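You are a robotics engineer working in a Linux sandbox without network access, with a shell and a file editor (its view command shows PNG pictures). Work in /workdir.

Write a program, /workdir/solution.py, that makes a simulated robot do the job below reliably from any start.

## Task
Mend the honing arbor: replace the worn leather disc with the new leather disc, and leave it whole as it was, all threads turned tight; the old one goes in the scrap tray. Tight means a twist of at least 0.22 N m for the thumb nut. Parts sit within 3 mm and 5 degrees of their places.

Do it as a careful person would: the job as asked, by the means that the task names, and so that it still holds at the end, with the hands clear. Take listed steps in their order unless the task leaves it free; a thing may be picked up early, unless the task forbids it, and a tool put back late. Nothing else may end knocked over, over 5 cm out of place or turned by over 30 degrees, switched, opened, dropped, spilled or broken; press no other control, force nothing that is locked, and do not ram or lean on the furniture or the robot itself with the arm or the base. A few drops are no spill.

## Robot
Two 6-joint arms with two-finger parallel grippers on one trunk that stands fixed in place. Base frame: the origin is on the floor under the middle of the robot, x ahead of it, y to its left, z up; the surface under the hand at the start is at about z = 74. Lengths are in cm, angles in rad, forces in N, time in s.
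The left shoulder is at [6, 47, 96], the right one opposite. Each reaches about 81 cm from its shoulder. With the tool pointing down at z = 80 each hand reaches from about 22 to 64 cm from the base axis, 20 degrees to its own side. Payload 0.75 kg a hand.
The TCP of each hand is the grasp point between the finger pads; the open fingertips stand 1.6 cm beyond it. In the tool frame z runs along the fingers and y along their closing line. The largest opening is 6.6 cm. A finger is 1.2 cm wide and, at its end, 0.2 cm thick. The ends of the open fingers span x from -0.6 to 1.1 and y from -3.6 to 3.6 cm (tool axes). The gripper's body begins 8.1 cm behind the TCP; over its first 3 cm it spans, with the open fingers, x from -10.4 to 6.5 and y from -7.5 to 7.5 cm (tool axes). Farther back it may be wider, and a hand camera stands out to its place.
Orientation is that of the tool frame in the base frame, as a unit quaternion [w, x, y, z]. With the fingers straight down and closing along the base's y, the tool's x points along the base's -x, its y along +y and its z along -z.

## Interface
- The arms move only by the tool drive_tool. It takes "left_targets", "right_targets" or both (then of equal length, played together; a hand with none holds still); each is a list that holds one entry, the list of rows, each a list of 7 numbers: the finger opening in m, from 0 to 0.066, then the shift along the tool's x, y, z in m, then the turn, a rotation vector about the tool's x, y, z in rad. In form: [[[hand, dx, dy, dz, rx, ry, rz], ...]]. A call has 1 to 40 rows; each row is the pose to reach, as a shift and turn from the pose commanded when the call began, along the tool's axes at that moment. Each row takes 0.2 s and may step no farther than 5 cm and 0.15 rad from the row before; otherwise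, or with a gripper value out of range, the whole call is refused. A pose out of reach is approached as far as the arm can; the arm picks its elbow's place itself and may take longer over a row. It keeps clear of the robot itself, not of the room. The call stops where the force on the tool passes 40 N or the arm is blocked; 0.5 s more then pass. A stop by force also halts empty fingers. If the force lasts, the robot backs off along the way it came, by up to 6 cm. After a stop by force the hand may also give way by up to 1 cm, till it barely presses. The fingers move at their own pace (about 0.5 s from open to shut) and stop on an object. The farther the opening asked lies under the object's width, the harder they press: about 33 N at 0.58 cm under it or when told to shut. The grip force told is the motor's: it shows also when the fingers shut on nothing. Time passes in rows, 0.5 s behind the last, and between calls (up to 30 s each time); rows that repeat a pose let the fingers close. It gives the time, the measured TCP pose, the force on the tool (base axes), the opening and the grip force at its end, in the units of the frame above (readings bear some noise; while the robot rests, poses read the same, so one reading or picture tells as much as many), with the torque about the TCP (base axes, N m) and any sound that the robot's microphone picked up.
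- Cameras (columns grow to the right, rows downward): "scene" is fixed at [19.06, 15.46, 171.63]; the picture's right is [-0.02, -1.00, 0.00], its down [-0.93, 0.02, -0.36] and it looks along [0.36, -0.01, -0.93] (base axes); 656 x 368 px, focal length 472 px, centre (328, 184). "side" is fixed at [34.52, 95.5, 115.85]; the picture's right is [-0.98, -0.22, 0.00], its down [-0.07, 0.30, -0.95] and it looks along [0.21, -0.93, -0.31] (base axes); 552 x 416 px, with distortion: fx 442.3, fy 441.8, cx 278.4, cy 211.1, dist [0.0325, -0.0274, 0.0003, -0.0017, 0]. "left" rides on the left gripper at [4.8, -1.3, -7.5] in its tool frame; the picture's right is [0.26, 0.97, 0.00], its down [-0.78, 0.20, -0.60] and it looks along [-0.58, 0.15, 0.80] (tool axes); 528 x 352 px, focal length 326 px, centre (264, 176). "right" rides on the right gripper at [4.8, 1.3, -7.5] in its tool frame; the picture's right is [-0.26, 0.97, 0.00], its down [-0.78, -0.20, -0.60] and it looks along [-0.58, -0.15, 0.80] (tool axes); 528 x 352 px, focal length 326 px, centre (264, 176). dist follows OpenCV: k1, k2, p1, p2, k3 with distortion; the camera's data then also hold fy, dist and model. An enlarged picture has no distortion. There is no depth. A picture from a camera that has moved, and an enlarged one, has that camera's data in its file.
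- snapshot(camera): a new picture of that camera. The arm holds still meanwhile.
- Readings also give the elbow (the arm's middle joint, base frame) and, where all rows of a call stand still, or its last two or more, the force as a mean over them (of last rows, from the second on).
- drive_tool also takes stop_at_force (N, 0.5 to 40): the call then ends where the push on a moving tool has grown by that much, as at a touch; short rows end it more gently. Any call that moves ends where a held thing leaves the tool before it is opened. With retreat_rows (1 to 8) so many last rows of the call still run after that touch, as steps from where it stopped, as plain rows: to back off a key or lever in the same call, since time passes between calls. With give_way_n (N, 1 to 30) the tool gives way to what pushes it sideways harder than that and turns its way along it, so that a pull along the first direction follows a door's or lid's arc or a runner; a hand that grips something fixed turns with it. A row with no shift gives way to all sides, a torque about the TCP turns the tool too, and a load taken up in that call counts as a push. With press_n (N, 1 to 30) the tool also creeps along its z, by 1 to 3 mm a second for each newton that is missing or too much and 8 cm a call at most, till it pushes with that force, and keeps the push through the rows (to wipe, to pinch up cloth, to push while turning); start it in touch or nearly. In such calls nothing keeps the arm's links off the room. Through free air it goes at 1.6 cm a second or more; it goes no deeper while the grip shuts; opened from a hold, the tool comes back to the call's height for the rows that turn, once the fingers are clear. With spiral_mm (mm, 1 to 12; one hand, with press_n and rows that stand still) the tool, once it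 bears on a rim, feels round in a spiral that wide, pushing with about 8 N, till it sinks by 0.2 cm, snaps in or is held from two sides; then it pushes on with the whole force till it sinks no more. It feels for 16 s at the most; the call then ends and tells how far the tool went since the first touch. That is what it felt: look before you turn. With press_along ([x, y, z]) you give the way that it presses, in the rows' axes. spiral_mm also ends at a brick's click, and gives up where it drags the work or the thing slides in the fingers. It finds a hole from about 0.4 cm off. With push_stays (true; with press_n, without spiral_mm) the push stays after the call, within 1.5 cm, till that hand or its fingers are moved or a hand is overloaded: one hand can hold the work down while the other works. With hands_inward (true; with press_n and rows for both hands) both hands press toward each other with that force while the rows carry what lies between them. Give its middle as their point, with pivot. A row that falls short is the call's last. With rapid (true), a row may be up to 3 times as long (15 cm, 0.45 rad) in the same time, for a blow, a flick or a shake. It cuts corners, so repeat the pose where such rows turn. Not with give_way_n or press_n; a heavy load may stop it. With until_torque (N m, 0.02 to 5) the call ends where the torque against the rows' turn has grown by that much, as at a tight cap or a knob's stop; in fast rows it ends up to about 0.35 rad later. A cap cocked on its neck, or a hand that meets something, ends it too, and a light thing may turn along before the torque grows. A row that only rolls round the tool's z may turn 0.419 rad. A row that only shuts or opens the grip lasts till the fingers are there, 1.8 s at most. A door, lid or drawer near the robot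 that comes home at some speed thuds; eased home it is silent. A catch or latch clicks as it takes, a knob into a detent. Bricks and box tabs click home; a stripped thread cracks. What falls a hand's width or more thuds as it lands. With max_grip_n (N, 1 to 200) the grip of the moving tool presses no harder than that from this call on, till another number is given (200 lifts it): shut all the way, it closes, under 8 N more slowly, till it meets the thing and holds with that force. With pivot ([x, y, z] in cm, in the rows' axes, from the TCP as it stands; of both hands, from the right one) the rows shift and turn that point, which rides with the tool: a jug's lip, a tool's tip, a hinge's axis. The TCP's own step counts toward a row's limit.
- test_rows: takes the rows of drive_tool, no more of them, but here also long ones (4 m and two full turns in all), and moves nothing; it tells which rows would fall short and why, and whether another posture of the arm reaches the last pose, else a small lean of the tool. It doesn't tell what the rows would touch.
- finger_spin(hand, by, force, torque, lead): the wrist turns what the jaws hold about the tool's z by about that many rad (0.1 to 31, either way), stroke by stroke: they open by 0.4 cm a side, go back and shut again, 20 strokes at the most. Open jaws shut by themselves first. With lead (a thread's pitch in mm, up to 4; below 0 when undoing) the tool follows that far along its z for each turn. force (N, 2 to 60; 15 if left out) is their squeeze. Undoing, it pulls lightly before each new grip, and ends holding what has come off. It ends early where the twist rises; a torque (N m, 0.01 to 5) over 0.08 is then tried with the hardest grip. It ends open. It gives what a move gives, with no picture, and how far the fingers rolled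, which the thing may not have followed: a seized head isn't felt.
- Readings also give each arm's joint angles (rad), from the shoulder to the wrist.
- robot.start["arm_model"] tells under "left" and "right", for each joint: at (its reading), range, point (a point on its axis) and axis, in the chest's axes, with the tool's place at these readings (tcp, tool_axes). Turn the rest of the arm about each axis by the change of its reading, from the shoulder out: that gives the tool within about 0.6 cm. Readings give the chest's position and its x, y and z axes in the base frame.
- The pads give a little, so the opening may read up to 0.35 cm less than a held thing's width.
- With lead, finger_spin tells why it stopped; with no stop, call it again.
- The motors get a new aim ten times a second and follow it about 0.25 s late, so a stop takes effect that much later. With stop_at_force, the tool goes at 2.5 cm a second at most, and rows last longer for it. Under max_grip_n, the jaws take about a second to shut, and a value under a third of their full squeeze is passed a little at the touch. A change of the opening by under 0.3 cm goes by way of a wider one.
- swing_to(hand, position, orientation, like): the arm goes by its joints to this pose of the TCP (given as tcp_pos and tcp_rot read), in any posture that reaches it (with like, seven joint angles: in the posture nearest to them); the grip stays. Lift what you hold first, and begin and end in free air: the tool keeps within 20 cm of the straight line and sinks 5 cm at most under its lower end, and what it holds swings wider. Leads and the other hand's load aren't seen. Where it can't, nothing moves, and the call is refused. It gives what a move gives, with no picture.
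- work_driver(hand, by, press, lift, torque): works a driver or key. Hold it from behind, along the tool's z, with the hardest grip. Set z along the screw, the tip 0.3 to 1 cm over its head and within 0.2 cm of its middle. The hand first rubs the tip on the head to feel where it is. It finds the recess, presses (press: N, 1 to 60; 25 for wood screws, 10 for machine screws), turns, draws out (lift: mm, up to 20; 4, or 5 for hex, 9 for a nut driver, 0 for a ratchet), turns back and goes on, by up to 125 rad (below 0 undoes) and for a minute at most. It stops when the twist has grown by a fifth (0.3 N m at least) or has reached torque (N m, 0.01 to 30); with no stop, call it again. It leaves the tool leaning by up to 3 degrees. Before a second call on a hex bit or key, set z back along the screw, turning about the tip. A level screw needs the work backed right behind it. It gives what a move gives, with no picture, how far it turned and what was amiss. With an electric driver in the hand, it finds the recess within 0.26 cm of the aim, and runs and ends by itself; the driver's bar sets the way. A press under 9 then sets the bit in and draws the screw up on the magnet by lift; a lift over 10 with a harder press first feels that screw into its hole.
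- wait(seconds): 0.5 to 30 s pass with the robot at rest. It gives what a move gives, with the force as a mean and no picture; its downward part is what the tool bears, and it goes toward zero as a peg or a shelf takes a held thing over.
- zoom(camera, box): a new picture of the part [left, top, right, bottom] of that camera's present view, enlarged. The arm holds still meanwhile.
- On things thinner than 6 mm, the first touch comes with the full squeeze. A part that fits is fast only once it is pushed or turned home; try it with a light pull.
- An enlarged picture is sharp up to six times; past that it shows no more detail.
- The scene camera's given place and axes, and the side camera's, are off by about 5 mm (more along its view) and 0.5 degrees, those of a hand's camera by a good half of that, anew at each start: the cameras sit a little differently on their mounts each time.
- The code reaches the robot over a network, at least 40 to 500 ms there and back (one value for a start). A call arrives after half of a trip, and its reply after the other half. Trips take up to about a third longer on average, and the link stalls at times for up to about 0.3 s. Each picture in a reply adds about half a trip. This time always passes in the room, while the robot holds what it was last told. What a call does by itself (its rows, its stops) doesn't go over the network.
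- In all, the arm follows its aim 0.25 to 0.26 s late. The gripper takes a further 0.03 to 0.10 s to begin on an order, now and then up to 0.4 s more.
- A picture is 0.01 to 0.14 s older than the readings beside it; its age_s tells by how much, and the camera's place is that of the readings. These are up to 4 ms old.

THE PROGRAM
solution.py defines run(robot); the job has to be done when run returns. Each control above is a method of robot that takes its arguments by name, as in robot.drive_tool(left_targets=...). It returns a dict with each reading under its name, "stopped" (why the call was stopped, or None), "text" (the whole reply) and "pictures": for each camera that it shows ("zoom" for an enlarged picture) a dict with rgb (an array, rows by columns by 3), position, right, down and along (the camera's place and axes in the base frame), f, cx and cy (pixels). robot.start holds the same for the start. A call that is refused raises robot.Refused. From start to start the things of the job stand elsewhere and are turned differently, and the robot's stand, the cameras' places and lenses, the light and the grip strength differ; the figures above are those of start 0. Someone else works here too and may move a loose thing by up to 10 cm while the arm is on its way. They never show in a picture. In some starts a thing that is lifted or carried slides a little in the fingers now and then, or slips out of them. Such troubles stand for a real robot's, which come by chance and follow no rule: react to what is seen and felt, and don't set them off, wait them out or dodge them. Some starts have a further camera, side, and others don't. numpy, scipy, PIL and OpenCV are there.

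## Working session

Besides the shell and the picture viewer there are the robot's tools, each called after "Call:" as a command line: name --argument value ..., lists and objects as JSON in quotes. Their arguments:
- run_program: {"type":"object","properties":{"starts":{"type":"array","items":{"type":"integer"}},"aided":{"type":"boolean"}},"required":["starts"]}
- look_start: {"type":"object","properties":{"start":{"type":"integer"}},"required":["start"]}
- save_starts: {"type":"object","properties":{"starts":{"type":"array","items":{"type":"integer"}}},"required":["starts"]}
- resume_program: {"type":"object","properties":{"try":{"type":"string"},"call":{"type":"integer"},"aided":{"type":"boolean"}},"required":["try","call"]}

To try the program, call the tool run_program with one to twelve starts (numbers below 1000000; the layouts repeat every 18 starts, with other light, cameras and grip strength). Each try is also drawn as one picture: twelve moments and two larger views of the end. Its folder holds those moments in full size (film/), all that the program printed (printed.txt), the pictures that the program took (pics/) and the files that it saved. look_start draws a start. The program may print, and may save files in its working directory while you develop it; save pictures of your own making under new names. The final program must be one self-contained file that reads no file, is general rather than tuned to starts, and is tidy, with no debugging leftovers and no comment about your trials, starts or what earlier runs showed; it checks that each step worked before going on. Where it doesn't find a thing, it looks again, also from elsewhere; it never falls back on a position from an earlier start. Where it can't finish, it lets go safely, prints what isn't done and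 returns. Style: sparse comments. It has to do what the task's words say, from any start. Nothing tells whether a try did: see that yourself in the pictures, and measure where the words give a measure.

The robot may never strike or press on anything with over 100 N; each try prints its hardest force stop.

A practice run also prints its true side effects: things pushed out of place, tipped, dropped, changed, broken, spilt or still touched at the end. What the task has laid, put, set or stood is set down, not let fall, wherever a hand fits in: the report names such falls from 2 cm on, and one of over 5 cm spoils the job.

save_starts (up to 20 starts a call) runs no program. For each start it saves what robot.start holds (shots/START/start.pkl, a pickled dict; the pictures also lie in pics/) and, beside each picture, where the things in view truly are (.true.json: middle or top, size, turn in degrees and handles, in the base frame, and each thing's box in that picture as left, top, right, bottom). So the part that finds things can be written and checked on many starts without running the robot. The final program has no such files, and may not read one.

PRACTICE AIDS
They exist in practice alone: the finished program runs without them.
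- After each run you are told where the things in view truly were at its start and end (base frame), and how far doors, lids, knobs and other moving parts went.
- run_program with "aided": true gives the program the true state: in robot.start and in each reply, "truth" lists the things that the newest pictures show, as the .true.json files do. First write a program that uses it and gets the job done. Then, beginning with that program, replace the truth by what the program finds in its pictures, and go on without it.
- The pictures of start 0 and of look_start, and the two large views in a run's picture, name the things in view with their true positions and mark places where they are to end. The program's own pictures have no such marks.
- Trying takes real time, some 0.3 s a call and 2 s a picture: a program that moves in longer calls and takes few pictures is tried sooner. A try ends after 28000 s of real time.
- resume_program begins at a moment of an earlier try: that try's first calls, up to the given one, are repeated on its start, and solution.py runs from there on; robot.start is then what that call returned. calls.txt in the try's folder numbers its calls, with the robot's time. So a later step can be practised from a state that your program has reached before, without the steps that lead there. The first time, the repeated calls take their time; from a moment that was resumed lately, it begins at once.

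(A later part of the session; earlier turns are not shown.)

```bash
cd /workdir; cat src/a_geom.py src/b_models.py src/c_view.py
```

```text
"""Replace the worn leather disc of the honing arbor. Lengths are in cm, angles in rad."""
from collections import namedtuple
from contextlib import suppress
from copy import copy
from dataclasses import dataclass
from functools import cached_property, partial
from itertools import product

import cv2
import numpy as np
from scipy.spatial.transform import Rotation

UP = np.array([0.0, 0.0, 1.0])
DOWN = np.diag([-1.0, 1.0, -1.0])
TABLE = 74.0
TRUNK = 16.0
TABLE_TONE = np.float32([-0.7, -0.21, -0.09])
BOARD_TONE = (-0.6, 0.25), (0.03, 0.25), (0.14, 0.35)
BRASS_TONE = (-2.5, 0.8), (0.05, 1.0), (-3.0, -0.1)
UNEVEN_LIGHT = np.array([0.7, 0.06, 0.08])
OPEN = 6.6
TIP = np.array([0.25, 0.0, 1.71])
# Corners of the hand in its own frame: fingers, rail, camera, the block behind, wrist and, last, the pads.
HAND = np.array([[x, side * y, z] for side in np.linspace(-1, 1, 5) for x, y, z in (
    (2.5, 5, -5), (-2.5, 5, -5), (3, 7.5, -7), (-3, 7.5, -7), (7, 2, -6.5), (-7, 4.5, -10), (-11, 4.5, -9),
    (-12.5, 4.5, -12), (3, 4, -14), (4, 4, -20), (-4, 4, -20))] + [[0.25, 3.6, 0], [0.25, -3.6, 0]])
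SPINDLE_TOP = 14.9
SPINDLE_STEP = 13.3
BORE = 0.52
HUB = 0.6
LOBE = np.pi / 3
THREAD = 0.9
LEAD = 0.15 / (2 * np.pi)
TIGHT = 0.22


@dataclass(frozen=True)
class Thing:
    """tone bounds its brightness, redness and blueness, as logarithms relative to the table's."""
    name: str
    radius: float
    height: float
    tone: tuple = ()
    seat: float = 0.0
    chamfer: float = 0.12
    core: float = 0.0
    grip: float = 2.3

    @property
    def middle(self):
        return (self.height + HUB * (self is NUT)) / 2

    def spot(self, pose):
        return flat(pose.apply(UP * self.middle)) + UP * TABLE

    def flipped(self, pose):
        return Pose(pose.apply(UP * self.height), pose.R @ DOWN, pose.score)

    def facing(self, pose, way):
        """All parts but the nut have like faces; this takes the one toward that way as the top."""
        return pose if self is NUT or pose.axis @ way > 0 else self.flipped(pose)

    def resting(self, p, R):
        """Its pose with these axes on a level surface, its middle over the point p of that."""
        tilt = angle(R[:, 2], UP)
        ends = np.array([self.middle, self.middle - self.height])
        return Pose(p + UP * (max(ends * np.cos(tilt)) + self.radius * np.sin(tilt)) - R[:, 2] * self.middle, R)


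ARBOR = Thing("arbor", 7.5, 15.3, ((-1.5, 0.4), (0.4, 1.5), (-0.1, 0.4)))
TRAY = Thing("scrap tray", 10.3, 3.5, ((-1.2, 0.5), (0.03, 0.35), (0.04, 0.4)))
REEDED = Thing("reeded disc", 2.9, 1.8, seat=5.2, chamfer=0.3)
WORN = Thing("worn leather disc", 2.8, 2.0, ((-2.0, -0.15), (-0.3, 0.25), (-0.3, 0.2)), 8.6, core=1.58)
NEW = Thing("new leather disc", 2.8, 2.0, ((-0.9, 0.7), (0.33, 1.0), (-0.8, -0.1)), 8.6, core=1.58)
FELT = Thing("felt disc", 2.4, 1.8, ((-0.35, 1.2), (0.08, 0.4), (-0.1, 0.2)), 10.6, 0.25, grip=2.25)
FLANGE = Thing("flange", 1.9, 1.1, ((-2.0, 1.0), (0.03, 0.4), (0.0, 0.4)), 12.4, 0.08, grip=2.0)
NUT = Thing("thumb nut", 1.7, 1.8, ((-2.5, -0.3), (0.03, 0.4), (0.0, 0.4)), 13.5, 0.05, core=1.0)


class Trouble(Exception):
    """A step did not work."""


@dataclass
class Pose:
    p: np.ndarray
    R: np.ndarray
    score: float = 0.0

    def __matmul__(self, other):
        return Pose(self.p + self.R @ other.p, self.R @ other.R)

    def inverse(self):
        return Pose(-self.R.T @ self.p, self.R.T)

    def apply(self, points):
        return points @ self.R.T + self.p

    def shifted(self, by):
        return Pose(self.p + by, self.R)

    @property
    def axis(self):
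        return self.R[:, 2]


def upright(p, yaw=0.0):
    return Pose(np.array(p, float), rotation(UP * yaw))


def righted(pose, height=SPINDLE_TOP):
    """The pose set upright about the point at that height on its axis."""
    return Pose(pose.apply(UP * height) - UP * height, rotation(UP * heading(pose.R[:, 0])), pose.score)


def is_tipped(pose):
    return pose.axis[2] < 0.6


def norm(v):
    return np.linalg.norm(v, axis=-1)


def unit(v):
    return v / np.maximum(norm(v), 1e-9)[..., None]


def rotation(vector):
    return cv2.Rodrigues(np.array(vector, float))[0]


def rotation_vector(R):
    w = np.array([R[2, 1] - R[1, 2], R[0, 2] - R[2, 0], R[1, 0] - R[0, 1]]) / 2
    return unit(w) * np.arctan2(norm(w), (np.trace(R) - 1) / 2)


def angle(a, b):
    return np.arctan2(norm(np.cross(a, b)), a @ b)


def aligning(a, b, most=np.pi):
    """The least rotation that takes direction a toward direction b."""
    return rotation(unit(np.cross(a, b)) * min(angle(a, b), most))


def flat(v):
    return v * np.array([1.0, 1.0, 0.0])


def heading(v):
    return np.arctan2(v[1], v[0])


def wrap(a, period=2 * np.pi):
    return (a + period / 2) % period - period / 2


def circle(n):
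    a = np.linspace(0, 2 * np.pi, n, endpoint=False)
    return np.c_[np.cos(a), np.sin(a), np.zeros(n)]


def cylinder(radius, low, high):
    return np.vstack([circle(24) * radius + UP * z for z in (low, high)])


# ---- Outlines. A model maps the eye's place to the visible edge points and their tangents.

def ring(radius, z, n, eye=None, side=0):
    out = circle(n)
    if side:
        out = out[side * (out @ eye - radius) > 0]
    return out * radius + UP * z, np.cross(UP, out)


def lobes(z, eye, side, span):
    a = (np.arange(6)[:, None] * LOBE + np.linspace(-span, span, 11) * LOBE).ravel()

    def at(a):
        r = 1.455 + 0.31 * np.abs(np.cos(3 * a))
        return np.c_[r * np.cos(a), r * np.sin(a), np.full(len(a), z)]

    points, tangents = at(a), unit(at(a + 1e-3) - at(a))
    facing = side * np.sum((eye - points) * np.cross(tangents, UP), axis=1) > 0
    facing &= side * (unit(points * [1, 1, 0]) @ unit(eye * [1, 1, 0])) > -0.1
    return points[facing], tangents[facing]


def unhidden(edges, eye, cylinders):
    points, tangents = (np.concatenate(a) for a in zip(*edges))
    rays, seen = eye - points, np.ones(len(points), bool)
    nearest = -np.sum(points[:, :2] * rays[:, :2], axis=1) / np.sum(rays[:, :2] ** 2, axis=1)
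    for radius, low, high in cylinders:
        enter = np.maximum((low - points[:, 2]) / rays[:, 2], 0)
        leave = (high - points[:, 2]) / rays[:, 2]
        closest = points + np.clip(nearest, enter, leave)[:, None] * rays
        seen &= (leave <= enter) | (norm(closest[:, :2]) > radius - 0.02)
    return points[seen], tangents[seen]


def flanks(radius, low, high, eye):
    turn = np.arccos(radius / norm(flat(eye)))
    points = [rotation(UP * side * turn) @ unit(flat(eye)) * radius + UP * z
              for side in (-1, 1) for z in np.linspace(low, high, 8)[1:-1]]
    return np.array(points), np.tile(UP, (len(points), 1))


def part_edges(part, eye, z=0.0):
    radius, top = part.radius - 0.025, z + part.height
    low, high = z + (HUB if part is NUT else part.chamfer), top - part.chamfer
    slope = (eye[2] - np.clip(eye[2], low, high)) / max(norm(flat(eye)) - radius, 0.1)
    edge_on = abs(slope) < 0.7
    edges = [flanks(radius, low, high, eye)] if edge_on else []
    for end, rim, facing in ((top, high, slope), (z, low, -slope)):
        if facing > 0.2:
            edges.append(ring(BORE, end, 24))
        if part is NUT:
            edges.append(lobes(rim, eye, -1, 0.42) if facing > 0 else lobes(rim, eye, 1, 0.3))
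            if end == z and facing > -0.4:
                edges.append(ring(part.core, end, 40, eye, int(facing <= 0.2)))
        elif part is FLANGE:
            if facing > 0 or edge_on:
                edges.append(ring(radius, rim, 80, eye, int(facing <= 0)))
        else:
            edges.append(ring(radius, rim, 80, eye, -1 if facing > 0 else 1))
            if part.core and facing > 0.2:
                edges.append(ring(part.core, end, 40))
    return edges


def part_model(part):
    return lambda eye: unhidden(part_edges(part, eye), eye, [])


def arbor_model(stack, rise):
    """rise: how far the top part stands above its seat."""
    def model(eye):
        edges = [ring(ARBOR.radius - 0.05, 1.4, 140, eye, -1), ring(ARBOR.radius, 0.15, 140, eye, 1)]
        solids = [(REEDED.radius, REEDED.seat, REEDED.seat + REEDED.height), (0.5, 0, SPINDLE_TOP)]
        for part in stack:
            z = part.seat + rise * (part is stack[-1])
            edges += part_edges(part, eye, z)
            solids.append((part.radius, z, z + part.height - part.chamfer))
        if not stack:
            edges += part_edges(REEDED, eye, REEDED.seat)[1:] + [ring(1.2, WORN.seat - 0.05, 40, eye, -1)]
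        if solids[-1][2] <= SPINDLE_TOP:
            edges.append(ring(0.39, SPINDLE_TOP, 24))
        return unhidden(edges, eye, solids)
    return model


def finger_lines(width, side):
    """Start, direction and length of the three edges that outline a fingertip."""
    flip, y = np.array([1, side, 1]), width / 2 + 0.02
    return [(flip * [-0.267, y, TIP[2]], flip * [-0.245, 0.05, -1], 2.3),
            (flip * [-0.267, y, TIP[2]], flip * [1.0, 0, 0], 1.04),
            (flip * [0.77, y + 0.08, TIP[2]], flip * [0.245, 0.32, -1], 2.0)]


def finger_model(width):
    edges = [(start + np.linspace(0.15, length - 0.15, 12)[:, None] * way, np.tile(way, (12, 1)))
             for side in (-1, 1) for start, way, length in finger_lines(width, side)]
    return lambda eye: unhidden(edges, eye, [])


def tray_model(eye):
    """The rim, and the foot of the far walls."""
    edges = []
    for out, half, length in zip(circle(4), (8.0, 6.5) * 2, (5.0, 6.5) * 2):
        along = np.cross(UP, out)
        for inset, z, n in [(0.1, TRAY.height, 20)] + [(0.5, 0.6, 10)] * int(eye @ out < 0):
            middle = out * (half - inset) + UP * z
            edges.append((middle + np.linspace(-length, length, n)[:, None] * along, np.tile(along, (n, 1))))
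    return unhidden(edges, eye, [])


def colours(thing, pose, eye):
    """Points that show a thing's colours, each set with the bounds of its tone."""
    if thing is TRAY:
        return [(np.array(list(product(np.linspace(-6.5, 6.5, 9), np.linspace(-5, 5, 7), [3.0]))), thing.tone)]
    if not is_tipped(pose):
        radius, z = (6.0, 1.8) if thing is ARBOR else (0.8 if thing is NUT else 0.8 * thing.radius, thing.height)
        return [(circle(32) * radius + UP * z, thing.tone)]
    tinged_by_table = np.array(thing.tone) - [[0.3, 0], [0.12, 0], [0.05, 0]]
    patches = [(ring(0.85 * thing.radius, thing.middle, 32, eye, 1)[0], tinged_by_table)]
    if thing is NUT and eye[2] < 0.2 * norm(eye):
        patches.append((ring(0.8, 0.15, 24, eye, 1)[0], BRASS_TONE))
    return patches


def turned(thing, pose):
    """The pose at as many turns as it takes to match the nut's lobes."""
    return [pose @ upright([0, 0, 0], i * LOBE / 3) for i in range(3 if thing in (NUT, ARBOR) else 1)]


def attitudes(thing, fallen):
    """The ways in which a thing may lie: as it is set down, or else after a fall."""
    if not fallen:
        return [rotation(UP * yaw) for yaw in (np.arange(0, np.pi, 0.13) if thing is TRAY else [0])]
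    if thing in (ARBOR, TRAY):
        return []
    leaning, on_edge = [rotation(way * 0.5) for way in circle(8)], [rotation(way * np.pi / 2) for way in circle(20)]
    return leaning + (on_edge + [DOWN] if thing is NUT else on_edge[:10])


# ---- Pictures

class View:
    MARGIN = 70

    def __init__(self, picture):
        u, _, v = np.linalg.svd(np.column_stack([picture[k] for k in ("right", "down", "along")]))
        self.camera = Pose(np.array(picture["position"], float), u @ v)
        self.tool = None
        self.f, self.centre = picture["f"], np.array([picture["cx"], picture["cy"]]) - 0.5
        self.rgb = np.asarray(picture["rgb"], np.float32) / 255
        lab = cv2.cvtColor(self.rgb, cv2.COLOR_RGB2Lab) * np.float32([1, 1.5, 1.5])
        self.lab = cv2.GaussianBlur(lab, (0, 0), 0.8)
        self.size = np.array(lab.shape[1::-1])
        self.clear = np.zeros(lab.shape[:2], np.uint8)
        self.clear[3:-3, 3:-3] = 1

    def pixels(self, points):
        local = (points - self.camera.p) @ self.camera.R
        return local[..., :2] / np.maximum(local[..., 2:], 0.1) * self.f + self.centre

    def cells(self, uv):
        uv = np.clip(np.round(uv), 0, self.size - 1).astype(int)
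        return uv[..., 1], uv[..., 0]

    def shows(self, uv):
        return self.clear[self.cells(uv)] > 0

    def cover(self, points):
        """Leave out the part of the picture behind the hull of these points."""
        hull = cv2.convexHull(np.round(self.pixels(points)).astype(np.int32))
        cv2.fillConvexPoly(self.clear, hull, 0)
        cv2.polylines(self.clear, [hull], True, 0, 7)

    @cached_property
    def tones(self):
        red, green, blue = np.log(cv2.GaussianBlur(self.rgb, (0, 0), 1.2) + 0.02).transpose(2, 0, 1)
        tones = np.dstack([green, red - green, blue - green]) - TABLE_TONE
        for _ in range(4):
            sample = tones[::4, ::4][is_table(tones[::4, ::4], 0.5)]
            tones -= np.median(sample, axis=0) if len(sample) > 50 else 0
        return tones

    def bare(self, points):
        """Whether the empty table is seen at or behind these points."""
        uv = self.pixels(points)
        return self.shows(uv) & is_table(self.tones[self.cells(uv)])

    def looks_flat(self, points):
        """Whether the table or a blue-grey board is seen behind these points, so that nothing stands there."""
        uv = self.pixels(points)
        return self.bare(points) | self.shows(uv) & within(self.tones[self.cells(uv)], BOARD_TONE)

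    def tones_at(self, points):
        uv = self.pixels(points)
        return self.tones[self.cells(uv[self.shows(uv)])]

    def sees_face(self, pose):
        return abs(pose.axis @ unit(self.camera.p - pose.p)) > 0.3

    def tone_fits(self, thing, pose, slack=0):
        patches = colours(thing, pose, pose.inverse().apply(self.camera.p))
        samples = [within(self.tones_at(pose.apply(points)), tone, slack) for points, tone in patches]
        return all(len(sample) >= 4 and sample.mean() >= 0.5 for sample in samples)

    def lies_free(self, thing, pose):
        """Tells a thing from a drawing or a larger patch of its colour, by what is round it."""
        axes = self.camera.R if is_tipped(pose) else np.eye(3)
        middle = pose.apply(UP * thing.middle * is_tipped(pose))
        tones = self.tones_at(middle + circle(24) @ axes.T * (thing.radius + 1.5))
        if len(tones) < 8:
            return False
        if thing is TRAY:
            return is_table(tones).mean() > 0.6
        ground = is_table(tones) | within(tones, BOARD_TONE) | within(tones, ARBOR.tone)
        if thing in (ARBOR, NEW) and not is_tipped(pose):
            ground |= tones[:, 1] < 0.34
        return ground.mean() > 0.52

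    @cached_property
    def edges(self):
        """Edge strength from 0 to 1, for eight directions of the edge's normal."""
        gx, gy = (cv2.Sobel(self.lab, cv2.CV_32F, i, 1 - i, scale=1 / 8) for i in (1, 0))
        xx, xy, yy = (np.einsum("ijk,ijk->ij", a, b) for a, b in ((gx, gx), (gx, gy), (gy, gy)))
        maps = []
        for c, s, _ in circle(16)[:8].tolist():
            across = np.abs(c * c * xx + 2 * c * s * xy + s * s * yy)
            strength = np.clip((np.sqrt(across) - 1.5 * np.sqrt(np.abs(xx + yy - across))) / 3, 0, 1)
            strength = cv2.GaussianBlur(cv2.dilate(strength, np.ones((3, 3))), (0, 0), 1.5)
            maps.append(np.pad(np.where(self.clear, strength, np.float32(0.2)), self.MARGIN, constant_values=0.2))
        return maps

    def outline(self, model, pose):
        points, tangents = model(pose.inverse().apply(self.camera.p))
        uv = self.pixels(pose.apply(points))
        along = unit(self.pixels(pose.apply(points + 0.01 * tangents)) - uv)
        return points, uv, along[:, ::-1] * [1, -1]

    def slide(self, model, pose, reach):
        """Shift the pose at its height, by up to about reach, to where its outline fits best."""
        points, uv, normals = self.outline(model, pose)
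        sight = pose.apply(points).mean(axis=0) - self.camera.p
        depth = sight @ self.camera.axis
        r = int(np.clip(reach * self.f / max(depth, 1), 2, self.MARGIN))
        total = np.zeros((2 * r + 1, 2 * r + 1), np.float32)
        inside = np.all((uv >= 0) & (uv < self.size), axis=1)
        bins = np.round(np.arctan2(normals[inside, 1], normals[inside, 0]) * 8 / np.pi).astype(int) % 8
        for k, row, col in zip(bins, *np.add(self.cells(uv[inside]), self.MARGIN)):
            total += self.edges[k][row - r:row + r + 1, col - r:col + r + 1]
        shift = np.array(np.unravel_index(total.argmax(), total.shape))[::-1] - r
        ray = sight + self.camera.R[:, :2] @ shift * depth / self.f
        return Pose(pose.p + ray * sight[2] / ray[2] - sight, pose.R, total.max() / len(uv))

    def nearest_edges(self, uv, normals, reach):
        steps = np.arange(-reach - 1, reach + 1.1, 0.5)
        at = (uv[:, None] + steps[:, None] * normals[:, None]).astype(np.float32)
        profile = cv2.remap(self.lab, at[..., 0], at[..., 1], cv2.INTER_CUBIC, borderMode=cv2.BORDER_REPLICATE)
        slope = norm(profile[:, 2:] - profile[:, :-2])
        a, b, c, steps = slope[:, :-2], slope[:, 1:-1], slope[:, 2:], steps[2:-2]
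        merit = np.where((b >= a) & (b > c), np.sqrt(b) * np.exp(-(steps / reach) ** 2), 0)
        peak = np.arange(len(uv)), merit.argmax(axis=1)
        a, b, c, found = a[peak], b[peak], c[peak], merit[peak] > 0
        offset = np.where(found, steps[peak[1]] + 0.25 * (a - c) / np.minimum(a - 2 * b + c, -1e-6), 0)
        return uv + offset[:, None] * normals, found * np.clip((b - 0.7) / 2, 0, 1)

    def fit(self, model, guess, spread, reaches=(14, 10, 6, 4, 3, 2), in_sight=0.5):
        """Pull the outline onto the picture's edges. spread: how far the guess may be off, in shift and turn."""
        spread, x = np.array(spread, float), np.zeros(6)

        def posed(x):
            return Pose(guess.p + x[:3], rotation(x[3:]) @ guess.R)

        def misfit(x):
            return np.sum((self.pixels(posed(x).apply(points)) - goals) * normals, axis=1)

        for reach in reaches:
            outline = self.outline(model, posed(x))
            points, uv, normals = (a[self.shows(outline[1])] for a in outline)
            if len(points) < 0.3 * len(outline[0]):
                return Pose(guess.p, guess.R)
            goals, contrast = self.nearest_edges(uv, normals, reach)
            for _ in range(3):
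                error = misfit(x)
                jacobian = np.column_stack([(misfit(x + 1e-4 * e) - error) / 1e-4 for e in np.eye(6)])
                weighted = jacobian.T * contrast / (1 + (error / (0.3 * reach)) ** 2) ** 2 / (0.5 * reach) ** 2
                x -= np.linalg.solve(weighted @ jacobian + np.diag(spread ** -2), weighted @ error + x / spread ** 2)
        result = posed(x)
        matched = np.sum(np.minimum(3 * contrast, 1) * (np.abs(misfit(x)) < 1.2))
        result.score = matched / max(len(points), in_sight * len(outline[0]))
        return result

    def evidence(self, model, fit):
        """Compares the fits of different models: the more of an outline is found, the more it counts."""
        return (fit.score - 0.6) * self.shows(self.outline(model, fit)[1]).sum() if fit else -np.inf

    def locate(self, thing, model, guess, shift, tilt):
        """The thing's pose near a guess, or None."""
        starts = turned(thing, guess)
        if tilt > 0.2:
            starts += [Pose(start.p, rotation(way * tilt) @ start.R) for start in starts for way in circle(4)]
        spread = [*np.ones(3) * shift, tilt, tilt, 0.2]
        fits = [self.fit(model, self.slide(model, start, 1.5 * spread[0]), spread) for start in starts]
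        known = thing is ARBOR or 0.1 < spread[0] < 1
        for fit in ranked(fits):
            distinct = fit.score > 0.8 and self.sees_face(fit)
            if fit.score > 0.5 and (known or self.tone_fits(thing, fit, UNEVEN_LIGHT * distinct)):
                return fit

    def recognise(self, part, guess, plausible):
        """A loose part's pose near a guess, whichever way it lies, or None."""
        model = part_model(part)
        seen = self.locate(part, model, guess, 2, 0.25)
        if not seen or seen.score < 0.88:
            guesses = [part.resting(part.spot(guess), R) for fallen in (False, True) for R in attitudes(part, fallen)]
            fits = [self.locate(part, model, guess, [2, 2, 0.5], 0.2) for guess in guesses]
            seen = best([seen] + [fit for fit in fits if fit and self.lies_free(part, fit) and plausible(fit)])
        if seen and seen.score > (0.62 if self.sees_face(seen) else 0.75):
            return part.facing(seen, UP)

    def search(self, thing, model, plausible, fallen=False):
        """The thing's pose anywhere on the table, or None."""
        def likely(pose):
            return (self.sees_face(pose) and self.tone_fits(thing, pose) and self.lies_free(thing, pose)
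                    and plausible(pose))

        spots, around = table_grid(5.0), np.vstack([circle(16) * r for r in (1, 2.2, 3.5, thing.radius)]) + UP * 1.5
        tilt, enough = (0.06, 0.72) if thing in (ARBOR, TRAY) else (0.2, 0.76 + 0.02 * fallen)
        guesses, fits = [], []
        for spot in spots[self.shows(self.pixels(spots))]:
            if within(self.tones_at(spot + around), thing.tone).sum() > 1:
                slid = (self.slide(model, thing.resting(spot, R), 3.5) for R in attitudes(thing, fallen))
                guesses += ranked(filter(likely, slid))[:2]
        for guess in ranked(guesses)[:12]:
            fits += [self.fit(model, self.slide(model, start, 1), [2, 2, 1, tilt, tilt, 0.2], (8, 6, 4, 3, 2), 1)
                     for start in turned(thing, guess)]
        seen = best(fit for fit in fits if fit.score > enough and likely(fit)
                    and abs(fit.p[2] - thing.resting(UP * TABLE, fit.R).p[2]) < 3.5)
        if fallen:
            return seen
        if not seen or seen.score < 0.9:
            seen = best([seen, self.search(thing, model, plausible, True)])
        return righted(seen, thing.height) if seen and seen.axis[2] > 0.93 else seen


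def within(tones, bounds, slack=0):
    low, high = np.array(bounds).T
    return np.all((tones > low - slack) & (tones < high + slack), axis=-1)


def is_table(tones, brightest=0.9):
    return (tones[..., 0] > -0.7) & (tones[..., 0] < brightest) & (norm(tones[..., 1:]) < 0.14)


def table_grid(step):
    return np.array([[x, y, TABLE] for x in np.arange(20, 80, step) for y in np.arange(-70, 70, step)])


def ranked(poses):
    return sorted(filter(None, poses), key=lambda pose: -pose.score)


def best(poses):
    return next(iter(ranked(poses)), None)
```

```bash
cd /workdir; ./nt 041_start8033 290 330 'nudge|withdraw|search.*None' 170 | head -60; ./nt 041_start8033 0 1000 'nudge|withdraw|search.*None' 170 | grep -E 'search|recognise' | awk '{print}' | grep -v None | head -60
```

```text
[290 631s] move l [32.9 33.2 81. ] err [0.16 -0.15 0.09] lean 0 q [-0.09 0.67 0.11]
[291 631s] recognise flange None | true
[294 636s] move l [25.1 30.9 103. ] err [-0.11 -0.04 0.14] lean 0 q [-0.06 1.46 0.06]
[295 636s] search flange [69.28 21.75 74.29] tilt [0. 0.] s 0.79 | true
[295 636s] grasps 8 l(0.60 0.0)3.3 l(0.45 0.0)3.6
[296 642s] move l [64.2 23.8 79.2] err [-0.04 0.11 -0.29] lean 34 q [-0.15 0.4 0.12]
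[297 642s] recognise flange [69.81 24.37 74.47] tilt [28.4 -2.4] s 0.86 | true
[297 642s] grasps 0
[298 648s] move l [19.6 20.3 103. ] err [0.12 0.07 0.24] lean 0 q [-0.06 1.45 0.04]
[299 648s] search flange [42.38 -13.54 75.98] tilt [56.7 3.9] s 0.84 | true
[299 648s] grasps 66 r(-0.56 1.0)17.0 r(0.56 0.0)17.3
[300 652s] move l [29.9 39.6 103. ] err [-0.09 -0.05 0.01] lean 0 q [-0.06 1.46 0.05]
[301 660s] move r [41.6 -13.6 82.4] err [0.09 -0.09 0.05] lean 32 q [-0.82 0.59 -1.65]
[302 660s] recognise flange [42.33 -10.81 77.35] tilt [56.9 4.4] s 0.79 | true
[302 660s] grasps 60 r(-0.56 1.0)19.1 r(-0.56 1.5)19.4
[303 662s] move r [41.5 -10.9 83.8] err [0. -0.13 -0.09] lean 32 q [-0.74 0.66 -1.72]
[304 662s] recognise flange [42.27 -9.91 76.61] tilt [56.9 6. ] s 0.88 | true
[305 666s] move r [42. -9.9 77.4] err [-0.04 -0.08 -0.11] lean 32 q [-0.87 0.55 -1.58]
[305 666s] trim [-0.04 -0.09 -0.11]
[306 666s] loc flange [43.04 -9.46 76.18] tilt [56.8 5.1] s 0.67 | true
[307 667s] grip 2.500 2.490
[308 669s] grip 6.600 6.550
[308 669s] PRINT Trouble: the fingers missed the flange
[308 669s] PRINT Not done: take off the flange; take off the felt; take off the worn; put on the new leather disc; put on the felt disc; put on the flange; put on the nut
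[309 677s] move r [29.9 -39.6 103. ] err [-0.07 -0.03 -0.02] lean 0 q [-0. 1.46 0.01]
[5 4s] search arbor [47.17 15.4 74.06] tilt [0. 0.] s 0.93 | true
[16 18s] search new [51.73 41.07 74.62] tilt [0. 0.] s 0.92 | true
[16 18s] search new [50.96 41.56 74.57] tilt [0. 0.] s 0.90 | true
[16 18s] search tray [48.2 -11.09 73.63] tilt [0. 0.] s 0.91 | true
[16 18s] search tray [47.9 -10.48 73.56] tilt [0. 0.] s 0.96 | true
[16 18s] search tray [49.79 -9.13 74.49] tilt [0. 0.] s 0.98 | true
[56 117s] recognise nut [30.32 16.79 73.99] tilt [0.3 1.6] s 1.00 | true
[73 143s] search flange [53.46 -1.35 74.83] tilt [-4. -33.1] s 0.80 | true
[81 165s] search flange [41.05 -11.38 75.11] tilt [18.7 19.8] s 0.86 | true
[95 193s] search flange [43.42 -3.68 74.85] tilt [18.5 -27.5] s 0.78 | true
[106 222s] search flange [29.67 19.94 73.87] tilt [0. 0.] s 0.91 | true
[113 235s] search flange [43.7 -3.43 74.84] tilt [16.9 -30.2] s 0.85 | true
[119 253s] search flange [42.11 -10.08 74.62] tilt [34. -0.8] s 0.79 | true
[139 292s] search flange [41.15 -10.62 76.03] tilt [53.7 -19.2] s 0.79 | true
[160 342s] search flange [29.65 20.04 73.81] tilt [0. 0.] s 0.90 | true
[171 364s] search flange [42.51 -12.43 74.92] tilt [25.8 22.8] s 0.79 | true
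[193 413s] search flange [41.4 -10.21 75.54] tilt [55.3 -14.3] s 0.83 | true
[198 430s] search flange [70.01 29.53 74.84] tilt [39.3 -2.3] s 0.79 | true
[214 462s] search flange [29.64 19.92 73.84] tilt [0. 0.] s 0.91 | true
[243 518s] search flange [41.63 -10.25 75.1 ] tilt [56.5 -8.6] s 0.83 | true
[264 568s] search flange [29.68 20.02 73.81] tilt [0. 0.] s 0.89 | true
[271 582s] search flange [43.25 -3.8 74.71] tilt [27.1 -32.7] s 0.78 | true
[277 600s] search flange [42.34 -11.47 74.99] tilt [28.2 3. ] s 0.83 | true
[295 636s] search flange [69.28 21.75 74.29] tilt [0. 0.] s 0.79 | true
[297 642s] recognise flange [69.81 24.37 74.47] tilt [28.4 -2.4] s 0.86 | true
[299 648s] search flange [42.38 -13.54 75.98] tilt [56.7 3.9] s 0.84 | true
[302 660s] recognise flange [42.33 -10.81 77.35] tilt [56.9 4.4] s 0.79 | true
[304 662s] recognise flange [42.27 -9.91 76.61] tilt [56.9 6. ] s 0.88 | true
```

```bash
cd /workdir/dev; cat pp.py; python3 pp.py 041_8033:73 041_8033:86 041_8033:94 041_8033:101 041_8033:306 041_8033:95
```

```text
# usage: pp.py RUN:N[:crop] ...
from show import *
ims=[]
for a in sys.argv[1:]:
    run,i=a.split(':')[:2]; i=int(i); run=run.replace('_','_start'); P,_=pics(run); i=min(k for k in P if k>=i); ns=[n for n in notes(run) if n['n']==i and len(n['uv'])]
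    v=View(dict(P[i],rgb=cv2.imread(P[i]['file'])[...,::-1]))
    ims.append(overlay(v,[n['uv'] for n in ns],None,300,f'{run[9:]}:{i} '+' '.join(f"{n['thing'][:3]} {n['score']*n['ok']:.2f}" for n in ns)))
mont(ims,'/workdir/dev/m.png',min(len(ims),3 if len(ims)!=4 else 2),1 if len(ims)<7 else .8)
```

View /workdir/dev/m.png

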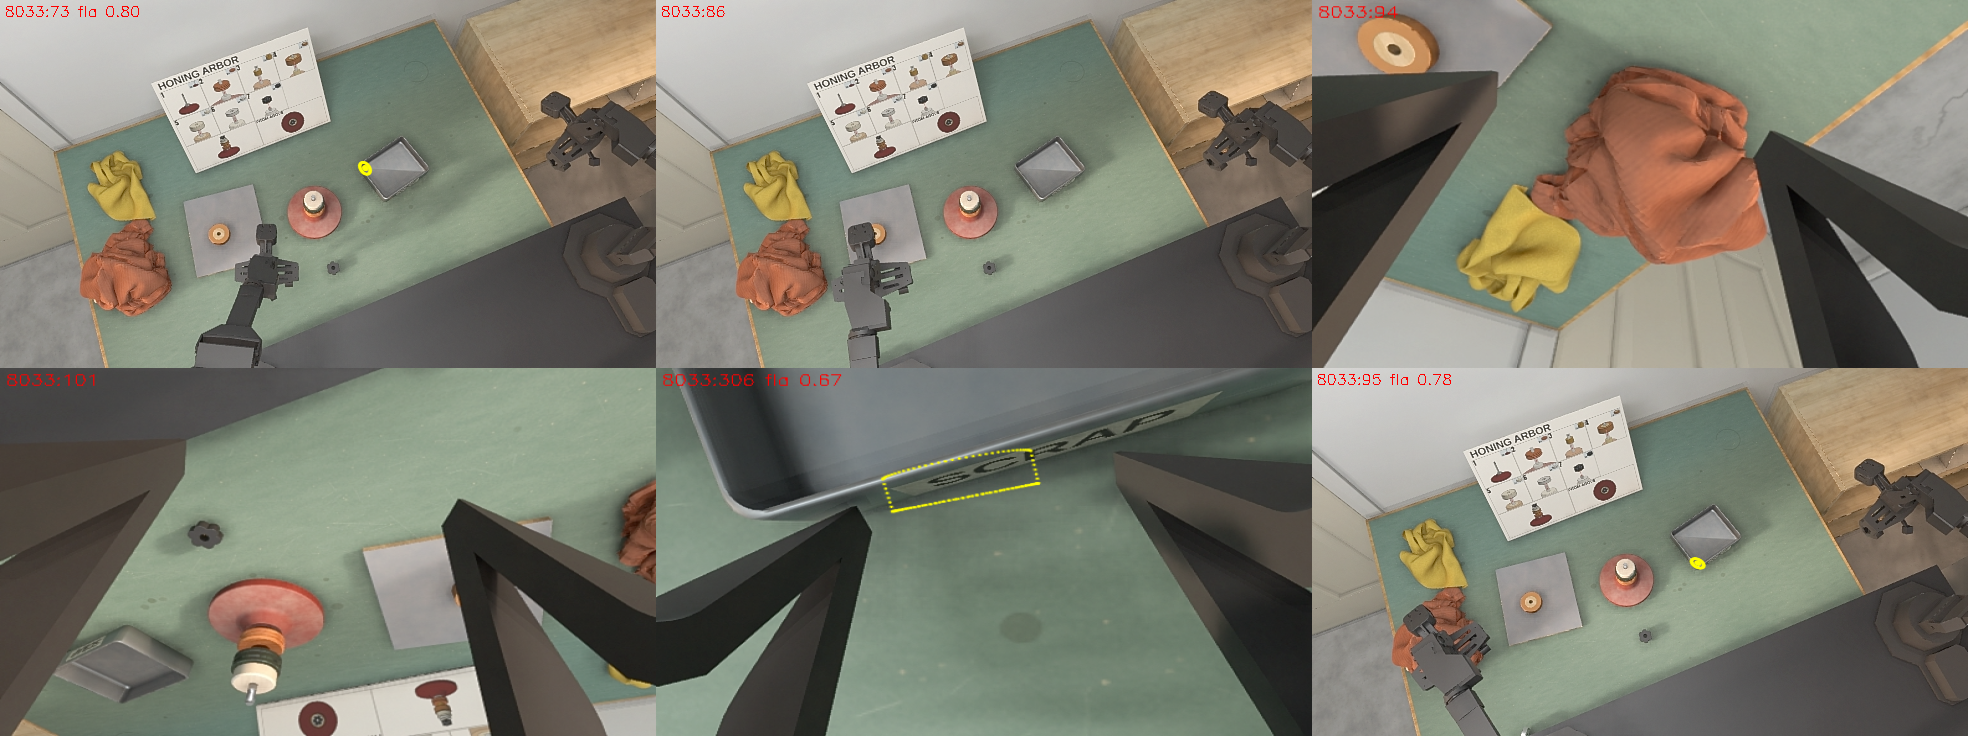

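View /workdir/runs/041_start8033/film.png

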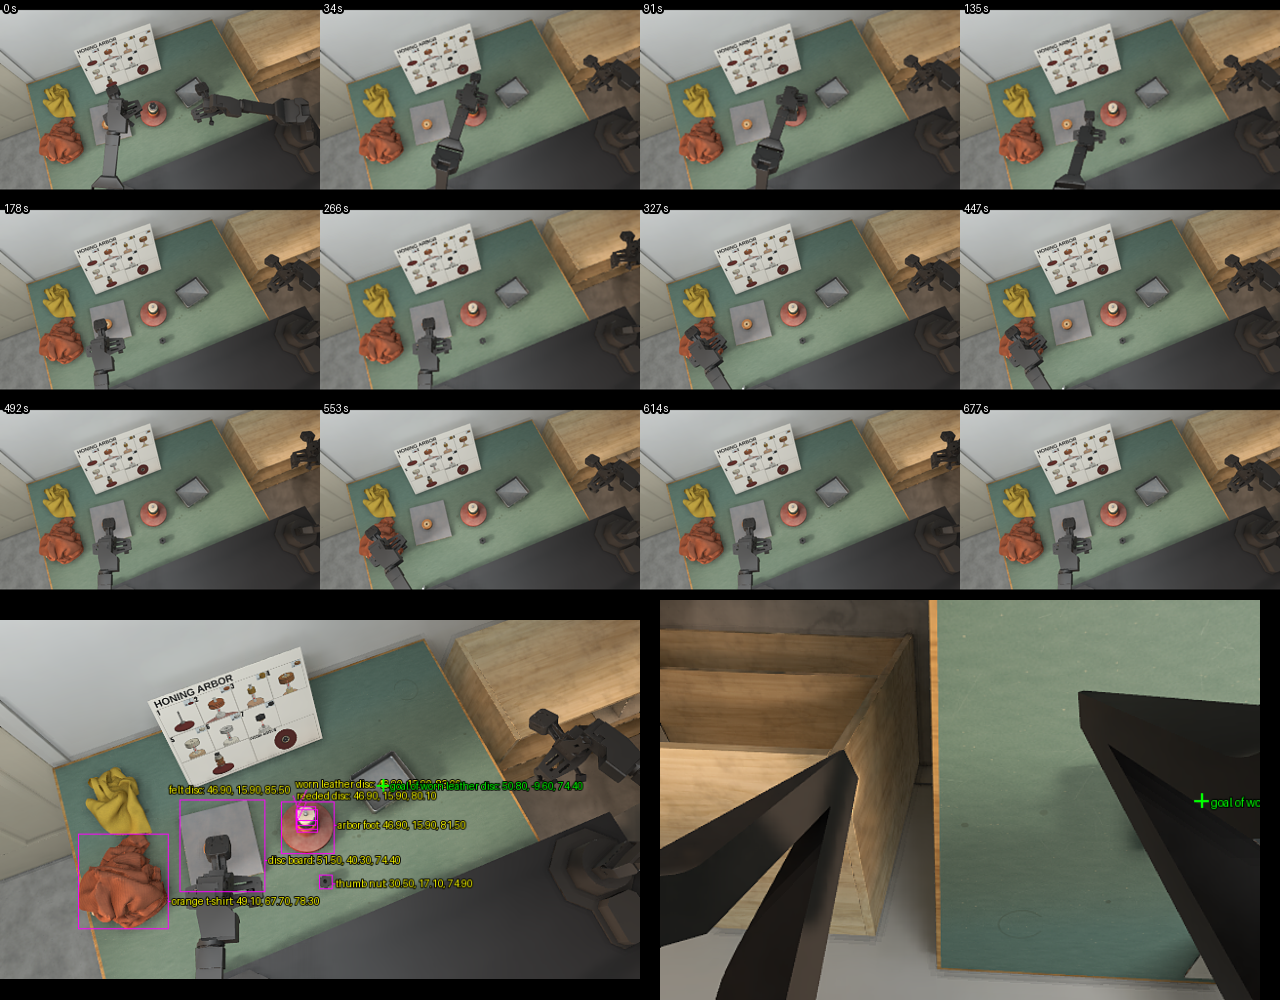

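```bash
cd /workdir; ./nt 041_start7312 0 1000 'nudge|withdraw|search.*None|trim' 150 | grep -n -B32 -A22 'not in its place' | cut -c1-150
```

```text
158-[132 245s] move l [27.6 24.2 79.4] err [0.1 -0.11 0.11] lean 0 q [-0.04 0.63 0.05]
159-[133 245s] loc felt [27.57 24.21 77.16] tilt [0.3 0.1] s 0.98 | true
160-[134 249s] move l [40.6 6.1 93.4] err [0.04 0.15 -0.1 ] lean 0 q [-0.03 1.49 0.16]
161-[135 249s] loc felt [40.47 6.39 91.04] tilt [0.4 -0.9] s 0.99 | true
162-[135 249s] loc arbor [45.79 12.35 73.91] tilt [0.3 -1. ] s 0.98 | true
163-[135 249s] == thread_on
164-[136 252s] move l [46. 12. 91.8] err [0.03 0.01 -0.06] lean 1 q [-0.02 1.4 0.01]
165-[138 254s] loc felt [45.85 12.14 89.45] tilt [0. 0.6] s 1.00 | true
166-[140 258s] dip [-0.1 0.05 -1.14] aim [0.09 -0.08 14.9 ] hold [0.24 -0.01 2.29] | true
167-[141 260s] move l [45.9 12.1 88.4] err [0.03 -0.07 1.12] lean 1 q [-0.02 1.37 0.01]
168-[142 263s] wiggle [45.77 12.13 87.19]
169-[143 264s] move l [46. 12. 88.4] err [-0.02 0.02 1.12] lean 1 q [-0.02 1.35 0.01]
170-[144 266s] move l [45.8 12.1 90. ] err [0.03 -0.02 0.02] lean 1 q [-0.02 1.35 0.01]
171-[145 268s] move l [45.9 12.1 88.4] err [0.08 -0.06 1.13] lean 2 q [-0.02 1.32 0.01]
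172-[146 271s] wiggle [45.77 12.17 87.2 ]
173-[147 272s] move l [45.9 12.1 88.4] err [0.04 -0.03 1.1 ] lean 2 q [-0.02 1.3 0. ]
174-[148 274s] move l [46. 11.9 90. ] err [-0.07 0.11 -0.08] lean 2 q [-0.02 1.32 0. ]
175-[149 276s] move l [45.9 12. 88.4] err [0.04 -0.01 1.11] lean 2 q [-0.02 1.3 0. ]
176-[150 279s] wiggle [45.83 12.07 87.19]
177-[151 280s] move l [46. 12. 88.4] err [0. 0. 1.1] lean 3 q [-0.01 1.28 0. ]
178-[152 282s] move l [46. 12.1 90. ] err [-0.13 -0. -0.22] lean 3 q [-0.01 1.29 0. ]
179-[153 283s] move l [45.9 12.1 88.4] err [0.03 -0.05 1.09] lean 4 q [-0.01 1.27 0. ]
180-[154 286s] wiggle [45.83 12.1 87.17]
181-[155 288s] move l [45.9 12.1 88.4] err [0. 0. 1.09] lean 4 q [-0.01 1.24 0. ]
182-[156 289s] move l [45.8 12. 90. ] err [0.05 0.01 -0.11] lean 4 q [-0.01 1.25 0.01]
183-[156 289s] seat 2.975
184-[157 290s] grip 6.600 6.580
185-[158 293s] move l [40.7 6. 93.4] err [-0.13 0.02 0.05] lean 0 q [-0.02 1.5 0.17]
186-[159 293s] loc arbor [45.88 12.31 73.91] tilt [0.3 -0.8] s 0.70 | true
187-[159 293s] loc arbor [45.88 12.32 73.91] tilt [0. -1.] s 0.94 | true
188-[159 293s] loc arbor [45.88 12.31 73.91] tilt [0. -0.8] s 0.67 | true
189-[159 293s] on_spindle felt True 2.700
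190:[159 293s] PRINT Trouble: the felt is not in its place
191-[159 293s] == put_on felt
192-[160 295s] move l [40.7 6. 93.4] err [-0.04 -0.01 -0.09] lean 0 q [-0.03 1.5 0.16]
193-[161 295s] loc arbor [45.83 12.3 73.91] tilt [0.3 -0.8] s 0.69 | true
194-[161 295s] loc arbor [45.83 12.31 73.91] tilt [0. -1.] s 0.94 | true
195-[161 295s] loc arbor [45.83 12.31 73.91] tilt [0. -0.9] s 0.65 | true
196-[161 295s] on_spindle felt True 2.700
197-[162 298s] move l [45.3 12.5 92.7] err [0.13 0.02 -0.07] lean 0 q [-0.03 1.43 0.01]
198-[163 298s] loc arbor [45.63 12.31 73.88] tilt [0.3 -0.6] s 0.96 | true
199-[164 300s] move l [45.9 12. 89.4] err [0.02 -0.05 0.23] lean 0 q [-0.03 1.37 0.01]
200-[167 304s] grip 3.500 4.630
201-[168 306s] move l [45.8 12. 88.2] err [0.01 0.02 0.01] lean 0 q [-0.03 1.33 0.01]
202-[169 308s] move l [45.8 12. 86.4] err [0.02 -0.02 0.32] lean 0 q [-0.03 1.29 0.01]
203-[169 308s] seat 0.019
204-[170 309s] grip 6.600 6.590
205-[171 312s] move l [40.7 6. 93.4] err [0.04 0.06 0.04] lean 0 q [-0.03 1.5 0.16]
206-[172 312s] loc arbor [45.85 12.29 73.91] tilt [0.2 -0.7] s 0.99 | true
207-[172 312s] loc arbor [45.84 12.28 73.91] tilt [0.2 -0.6] s 0.63 | true
208-[172 312s] loc arbor [45.85 12.31 73.91] tilt [0.3 -0.8] s 0.62 | true
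209-[172 312s] on_spindle felt True 0.000
210-[172 312s] == put_on flange
211-[172 312s] == pick_up left flange
212-[172 312s] grasps 68 l(0.00 0.0)0.3 l(0.00 0.5)0.4
```

```bash
cd /workdir/dev; ls; cat wrap.py | head -120; cat ../build.sh
```

```text
allf.pkl
calls.py
devlib.py
dips.py
e1.py
e2.py
e3.py
e30.py
e31.py
e32.py
e33.py
e34.py
e35.py
e36.py
e37.py
e4.py
e40.py
e41.py
e42.py
e43.py
e44.py
e45.py
e46.py
e47.py
e48.py
e49.py
e5.py
e50.py
e51.py
e52.py
e53.py
e54.py
e55.py
e56.py
e57.py
e58.py
e59.py
e60.py
e61.py
e62.py
e63.py
e64.py
e65.py
errs.py
ev.py
hand.py
kin.py
left0.png
left1.png
lib.py
lint.py
looks.py
m.png
m_004_start0.png
m_006_start1.png
m_006_start15.png
m_006_start4.png
m_006_start7.png
mkx.py
mont.py
mv.py
o1.txt
o2.txt
ov.py
pp.py
raw.py
replay.py
right0.png
right1.png
scene0.png
scene1.png
seats.py
show.py
side0.png
side1.png
slips.py
src_014
src_024
src_025
src_034
src_041
st.py
sub.py
t1.py
t10.py
t11.py
t12.py
t13.py
t14.py
t15.py
t2.py
t20.py
t21.py
t22.py
t23.py
t24.py
t25.py
t26.py
t3.py
t30.py
t31.py
t32.py
t33.py
t34.py
t35.py
t36.py
t37.py
t38.py
t39.py
t4.py
t40.py
t41.py
t42.py
t43.py
t44.py
t45.py
t5.py
t57.py
t58.py
t59.py
t6.py
t60.pkl
t60.py
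t61.py
t62.pkl
t62.py
t63.py
t64.py
t65.py
t66.py
t7.py
t70.py
t71.py
t72.py
t73.py
t74.py
t8.py
t9.py
v0.py
v1.py
wrap.py
x1.py
x2.py
x3.py
y1.py
y2.py
z1.py
z2.py


import pickle as _pickle, time as _time, traceback as _tb
class _Log:
    def __init__(s, robot):
        s._r = robot; s.start = robot.start; s.Refused = robot.Refused; s.log = []; s.truth = {}; s.notes = []; s.t = 0; s.quiet = False; s.lines = []; s._upd(robot.start)
    def _upd(s, r):
        for t in r.get('truth', []):
            if 'centre' in t: s.truth[t['name']] = t
        s.t = r.get('time', s.t)
    def __getattr__(s, name):
        def call(**k):
            if s.t > _LIMIT: raise SystemError('time limit')
            r = getattr(s._r, name)(**k); s._upd(r); s.log.append((name, k, dict(r, pictures={c: {a: b for a, b in p.items() if a != 'rgb'} for c, p in r['pictures'].items()})))
            if r['stopped']: note('STOP', name, r['stopped'])
            snd = [l for l in r['text'].split('\n') if 'sound' in l.lower() or 'microph' in l.lower()]
            if snd: note('SOUND', snd)
            return r
        return call
_L = None; _LIMIT = 1600
def note(*a):
    _L.lines.append(f'[{len(_L.log)} {_L.t:.0f}s] ' + ' '.join(f'{x:.3f}' if isinstance(x, float) else str(x) for x in a))
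_print = print
def print(*a):
    note('PRINT', *a); _print(f'[{len(_L.log)}]', ' '.join(map(str, a))[:110])
_NAMES = {'arbor': 'arbor foot', 'new leather disc': 'leather disc'}
def tr(*things):
    names = [_NAMES.get(t.name, t.name) for t in things]
    _L.lines[-1] += ' | true ' + ' '.join(f"{_L.truth[n]['centre']} y{_L.truth[n]['yaw']:.0f} t{_L.truth[n]['tilt']}" for n in names if n in _L.truth)
def ps(p): return p and f'{np.round(p.p,2)} tilt {np.round(np.degrees(p.axis[:2]),1)} s {p.score:.2f}'
def _hook(cls, name, after=None, before=None):
    f = getattr(cls, name)
    def g(self, *a, **k):
        if before: before(self, *a, **k)
        r = f(self, *a, **k)
        if after: after(self, r, *a, **k)
        return r
    setattr(cls, name, g)
def _seen(tag):
    def f(v, r, thing, model, *a):
        if tag == 'search':
            if len(a) > 1: return
            a = ()
        if tag == 'recognise': model, a = part_model(thing), (model,)
        elif _L.quiet: return
        pose = r or (a[0] if a else None)
        if not pose: _L.notes.append(dict(kind=tag, n=v.n, thing=thing.name, ok=False, score=0, uv=[], cam=(v.camera.p, v.camera.R), clear=np.packbits(v.clear)))
        else:
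            uv = v.outline(model, pose)[1]
            _L.notes.append(dict(kind=tag, n=v.n, thing=thing.name, ok=bool(r), p=pose.p, R=pose.R, score=pose.score, uv=uv[v.shows(uv)].astype(np.float32),
                                 cam=(v.camera.p, v.camera.R), clear=np.packbits(v.clear), guess=a and (a[0].p, a[0].R, *a[1:]), stack=[t.name for t in _L.job.stack]))
        note(tag, thing.name, ps(r), *(['mid', np.round(r.apply(UP * (SPINDLE_TOP if thing is ARBOR else thing.height / 2)), 2)] if r else [])); tr(thing)
    return f
_hook(View, '__init__', lambda v, r, p: setattr(v, 'n', len(_L.log)))
def _quiet(on):
    def f(*a, **k): _L.quiet = on
    return f
_hook(View, 'recognise', _quiet(False), _quiet(True)); _hook(View, 'recognise', _seen('recognise'))
_hook(Job, 'dip', lambda j, r, aim, below: (note('dip', r is not None and r - aim, 'aim', aim - j.places[ARBOR].p, 'hold', j.arm.hold.p), tr(j.arm.part, ARBOR)))
_hook(Job, 'slide_down', lambda j, r, seat: note('seat', j.arm.held.p[2] - seat))
_hook(Arm, 'wiggle', lambda s, r, shift: note('  wiggle', s.held.p))
_hook(Job, 'turn_nut', lambda j, r, *a, **k: note('  turn', r, j.arm.roll, 'rise', j.rise, 'twist', j.arm.twist, 'w', j.arm.width))
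_hook(Job, 'is_on_spindle', lambda j, r, part: note('on_spindle', part.name, r, j.rise))
_hook(View, 'locate', _seen('locate')); _hook(View, 'search', _seen('search'))
_hook(Job, '__init__', lambda j, r, robot: setattr(_L, 'job', j))
_hook(Arm, 'move', lambda s, r, *p, **k: note('  move', s.name[0], np.round(p[-1].p, 1), 'err', np.round(s.position - p[-1].p, 2), 'lean', round(np.degrees(angle(s.pose.axis, -UP))), 'q', s.q[3:]))
def _nb(s, step, free=True): s._q0 = s.q.copy()
_hook(Arm, 'nudge', lambda s, r, step, free=True: note('  nudge', np.round(step[[1,3,4]] * 1000, 1), 'got', np.round((s.q - s._q0)[:5] * 1000, 1), 'lags', np.round(s.lags[:, [1,3,4]].T.ravel() * 1000)), _nb)
_hook(Arm, 'trim', lambda s, r, goal, point=TIP, **k: note('  trim', np.round(s.pose.apply(point) - goal, 2)))
_hook(Arm, 'grip', lambda s, r, o, **k: note('  grip', float(o), s.width))
_hook(Arm, 'level', lambda s, r, *a: note('  skew', np.degrees(rotation_vector(s.skew)), 'mount', s.mount.p - s.given_mount.p, s.mount.score))
_hook(Job, 'grasps', lambda s, r, *a: note('  grasps', len(r), *[f'{k[0].name[0]}({k[1]:.2f} {k[2]:.1f}){r[k]:.1f}' for k in sorted(r, key=r.get)[:2]]))
for _n in ('survey', 'take_off', 'put_on', 'tighten', 'scrap', 'withdraw', 'park', 'pick_up', 'set_down', 'thread_on'):
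    _hook(Job, _n, None, lambda s, *a, _n=_n: note('==', _n, *[x.name for x in a if hasattr(x, 'name')]))
_run = run
def run(robot):
    global _L
    _L = _Log(robot); t0 = _time.time(); np.set_printoptions(suppress=True, precision=2, linewidth=200)
    try: _run(_L)
    except Exception: note(_tb.format_exc()); _print(_tb.format_exc()[-300:])
    finally:
        _pickle.dump((robot.start, _L.log), open('log.pkl', 'wb')); _pickle.dump(_L.notes, open('notes.pkl', 'wb'))
        open('notes.txt', 'w').write('\n'.join(' '.join(l.split()).replace('[ ', '[') if '\n' not in l else l for l in _L.lines) + '\n')
        _print('real', round(_time.time() - t0), 'cpu', round(_time.process_time()), 'sim', _L.t)
#!/bin/bash
cd /workdir; cat src/*.py $@ > solution.py; python3 -c "import ast;ast.parse(open('solution.py').read())"; python3 -m pyflakes solution.py 2>/dev/null
```

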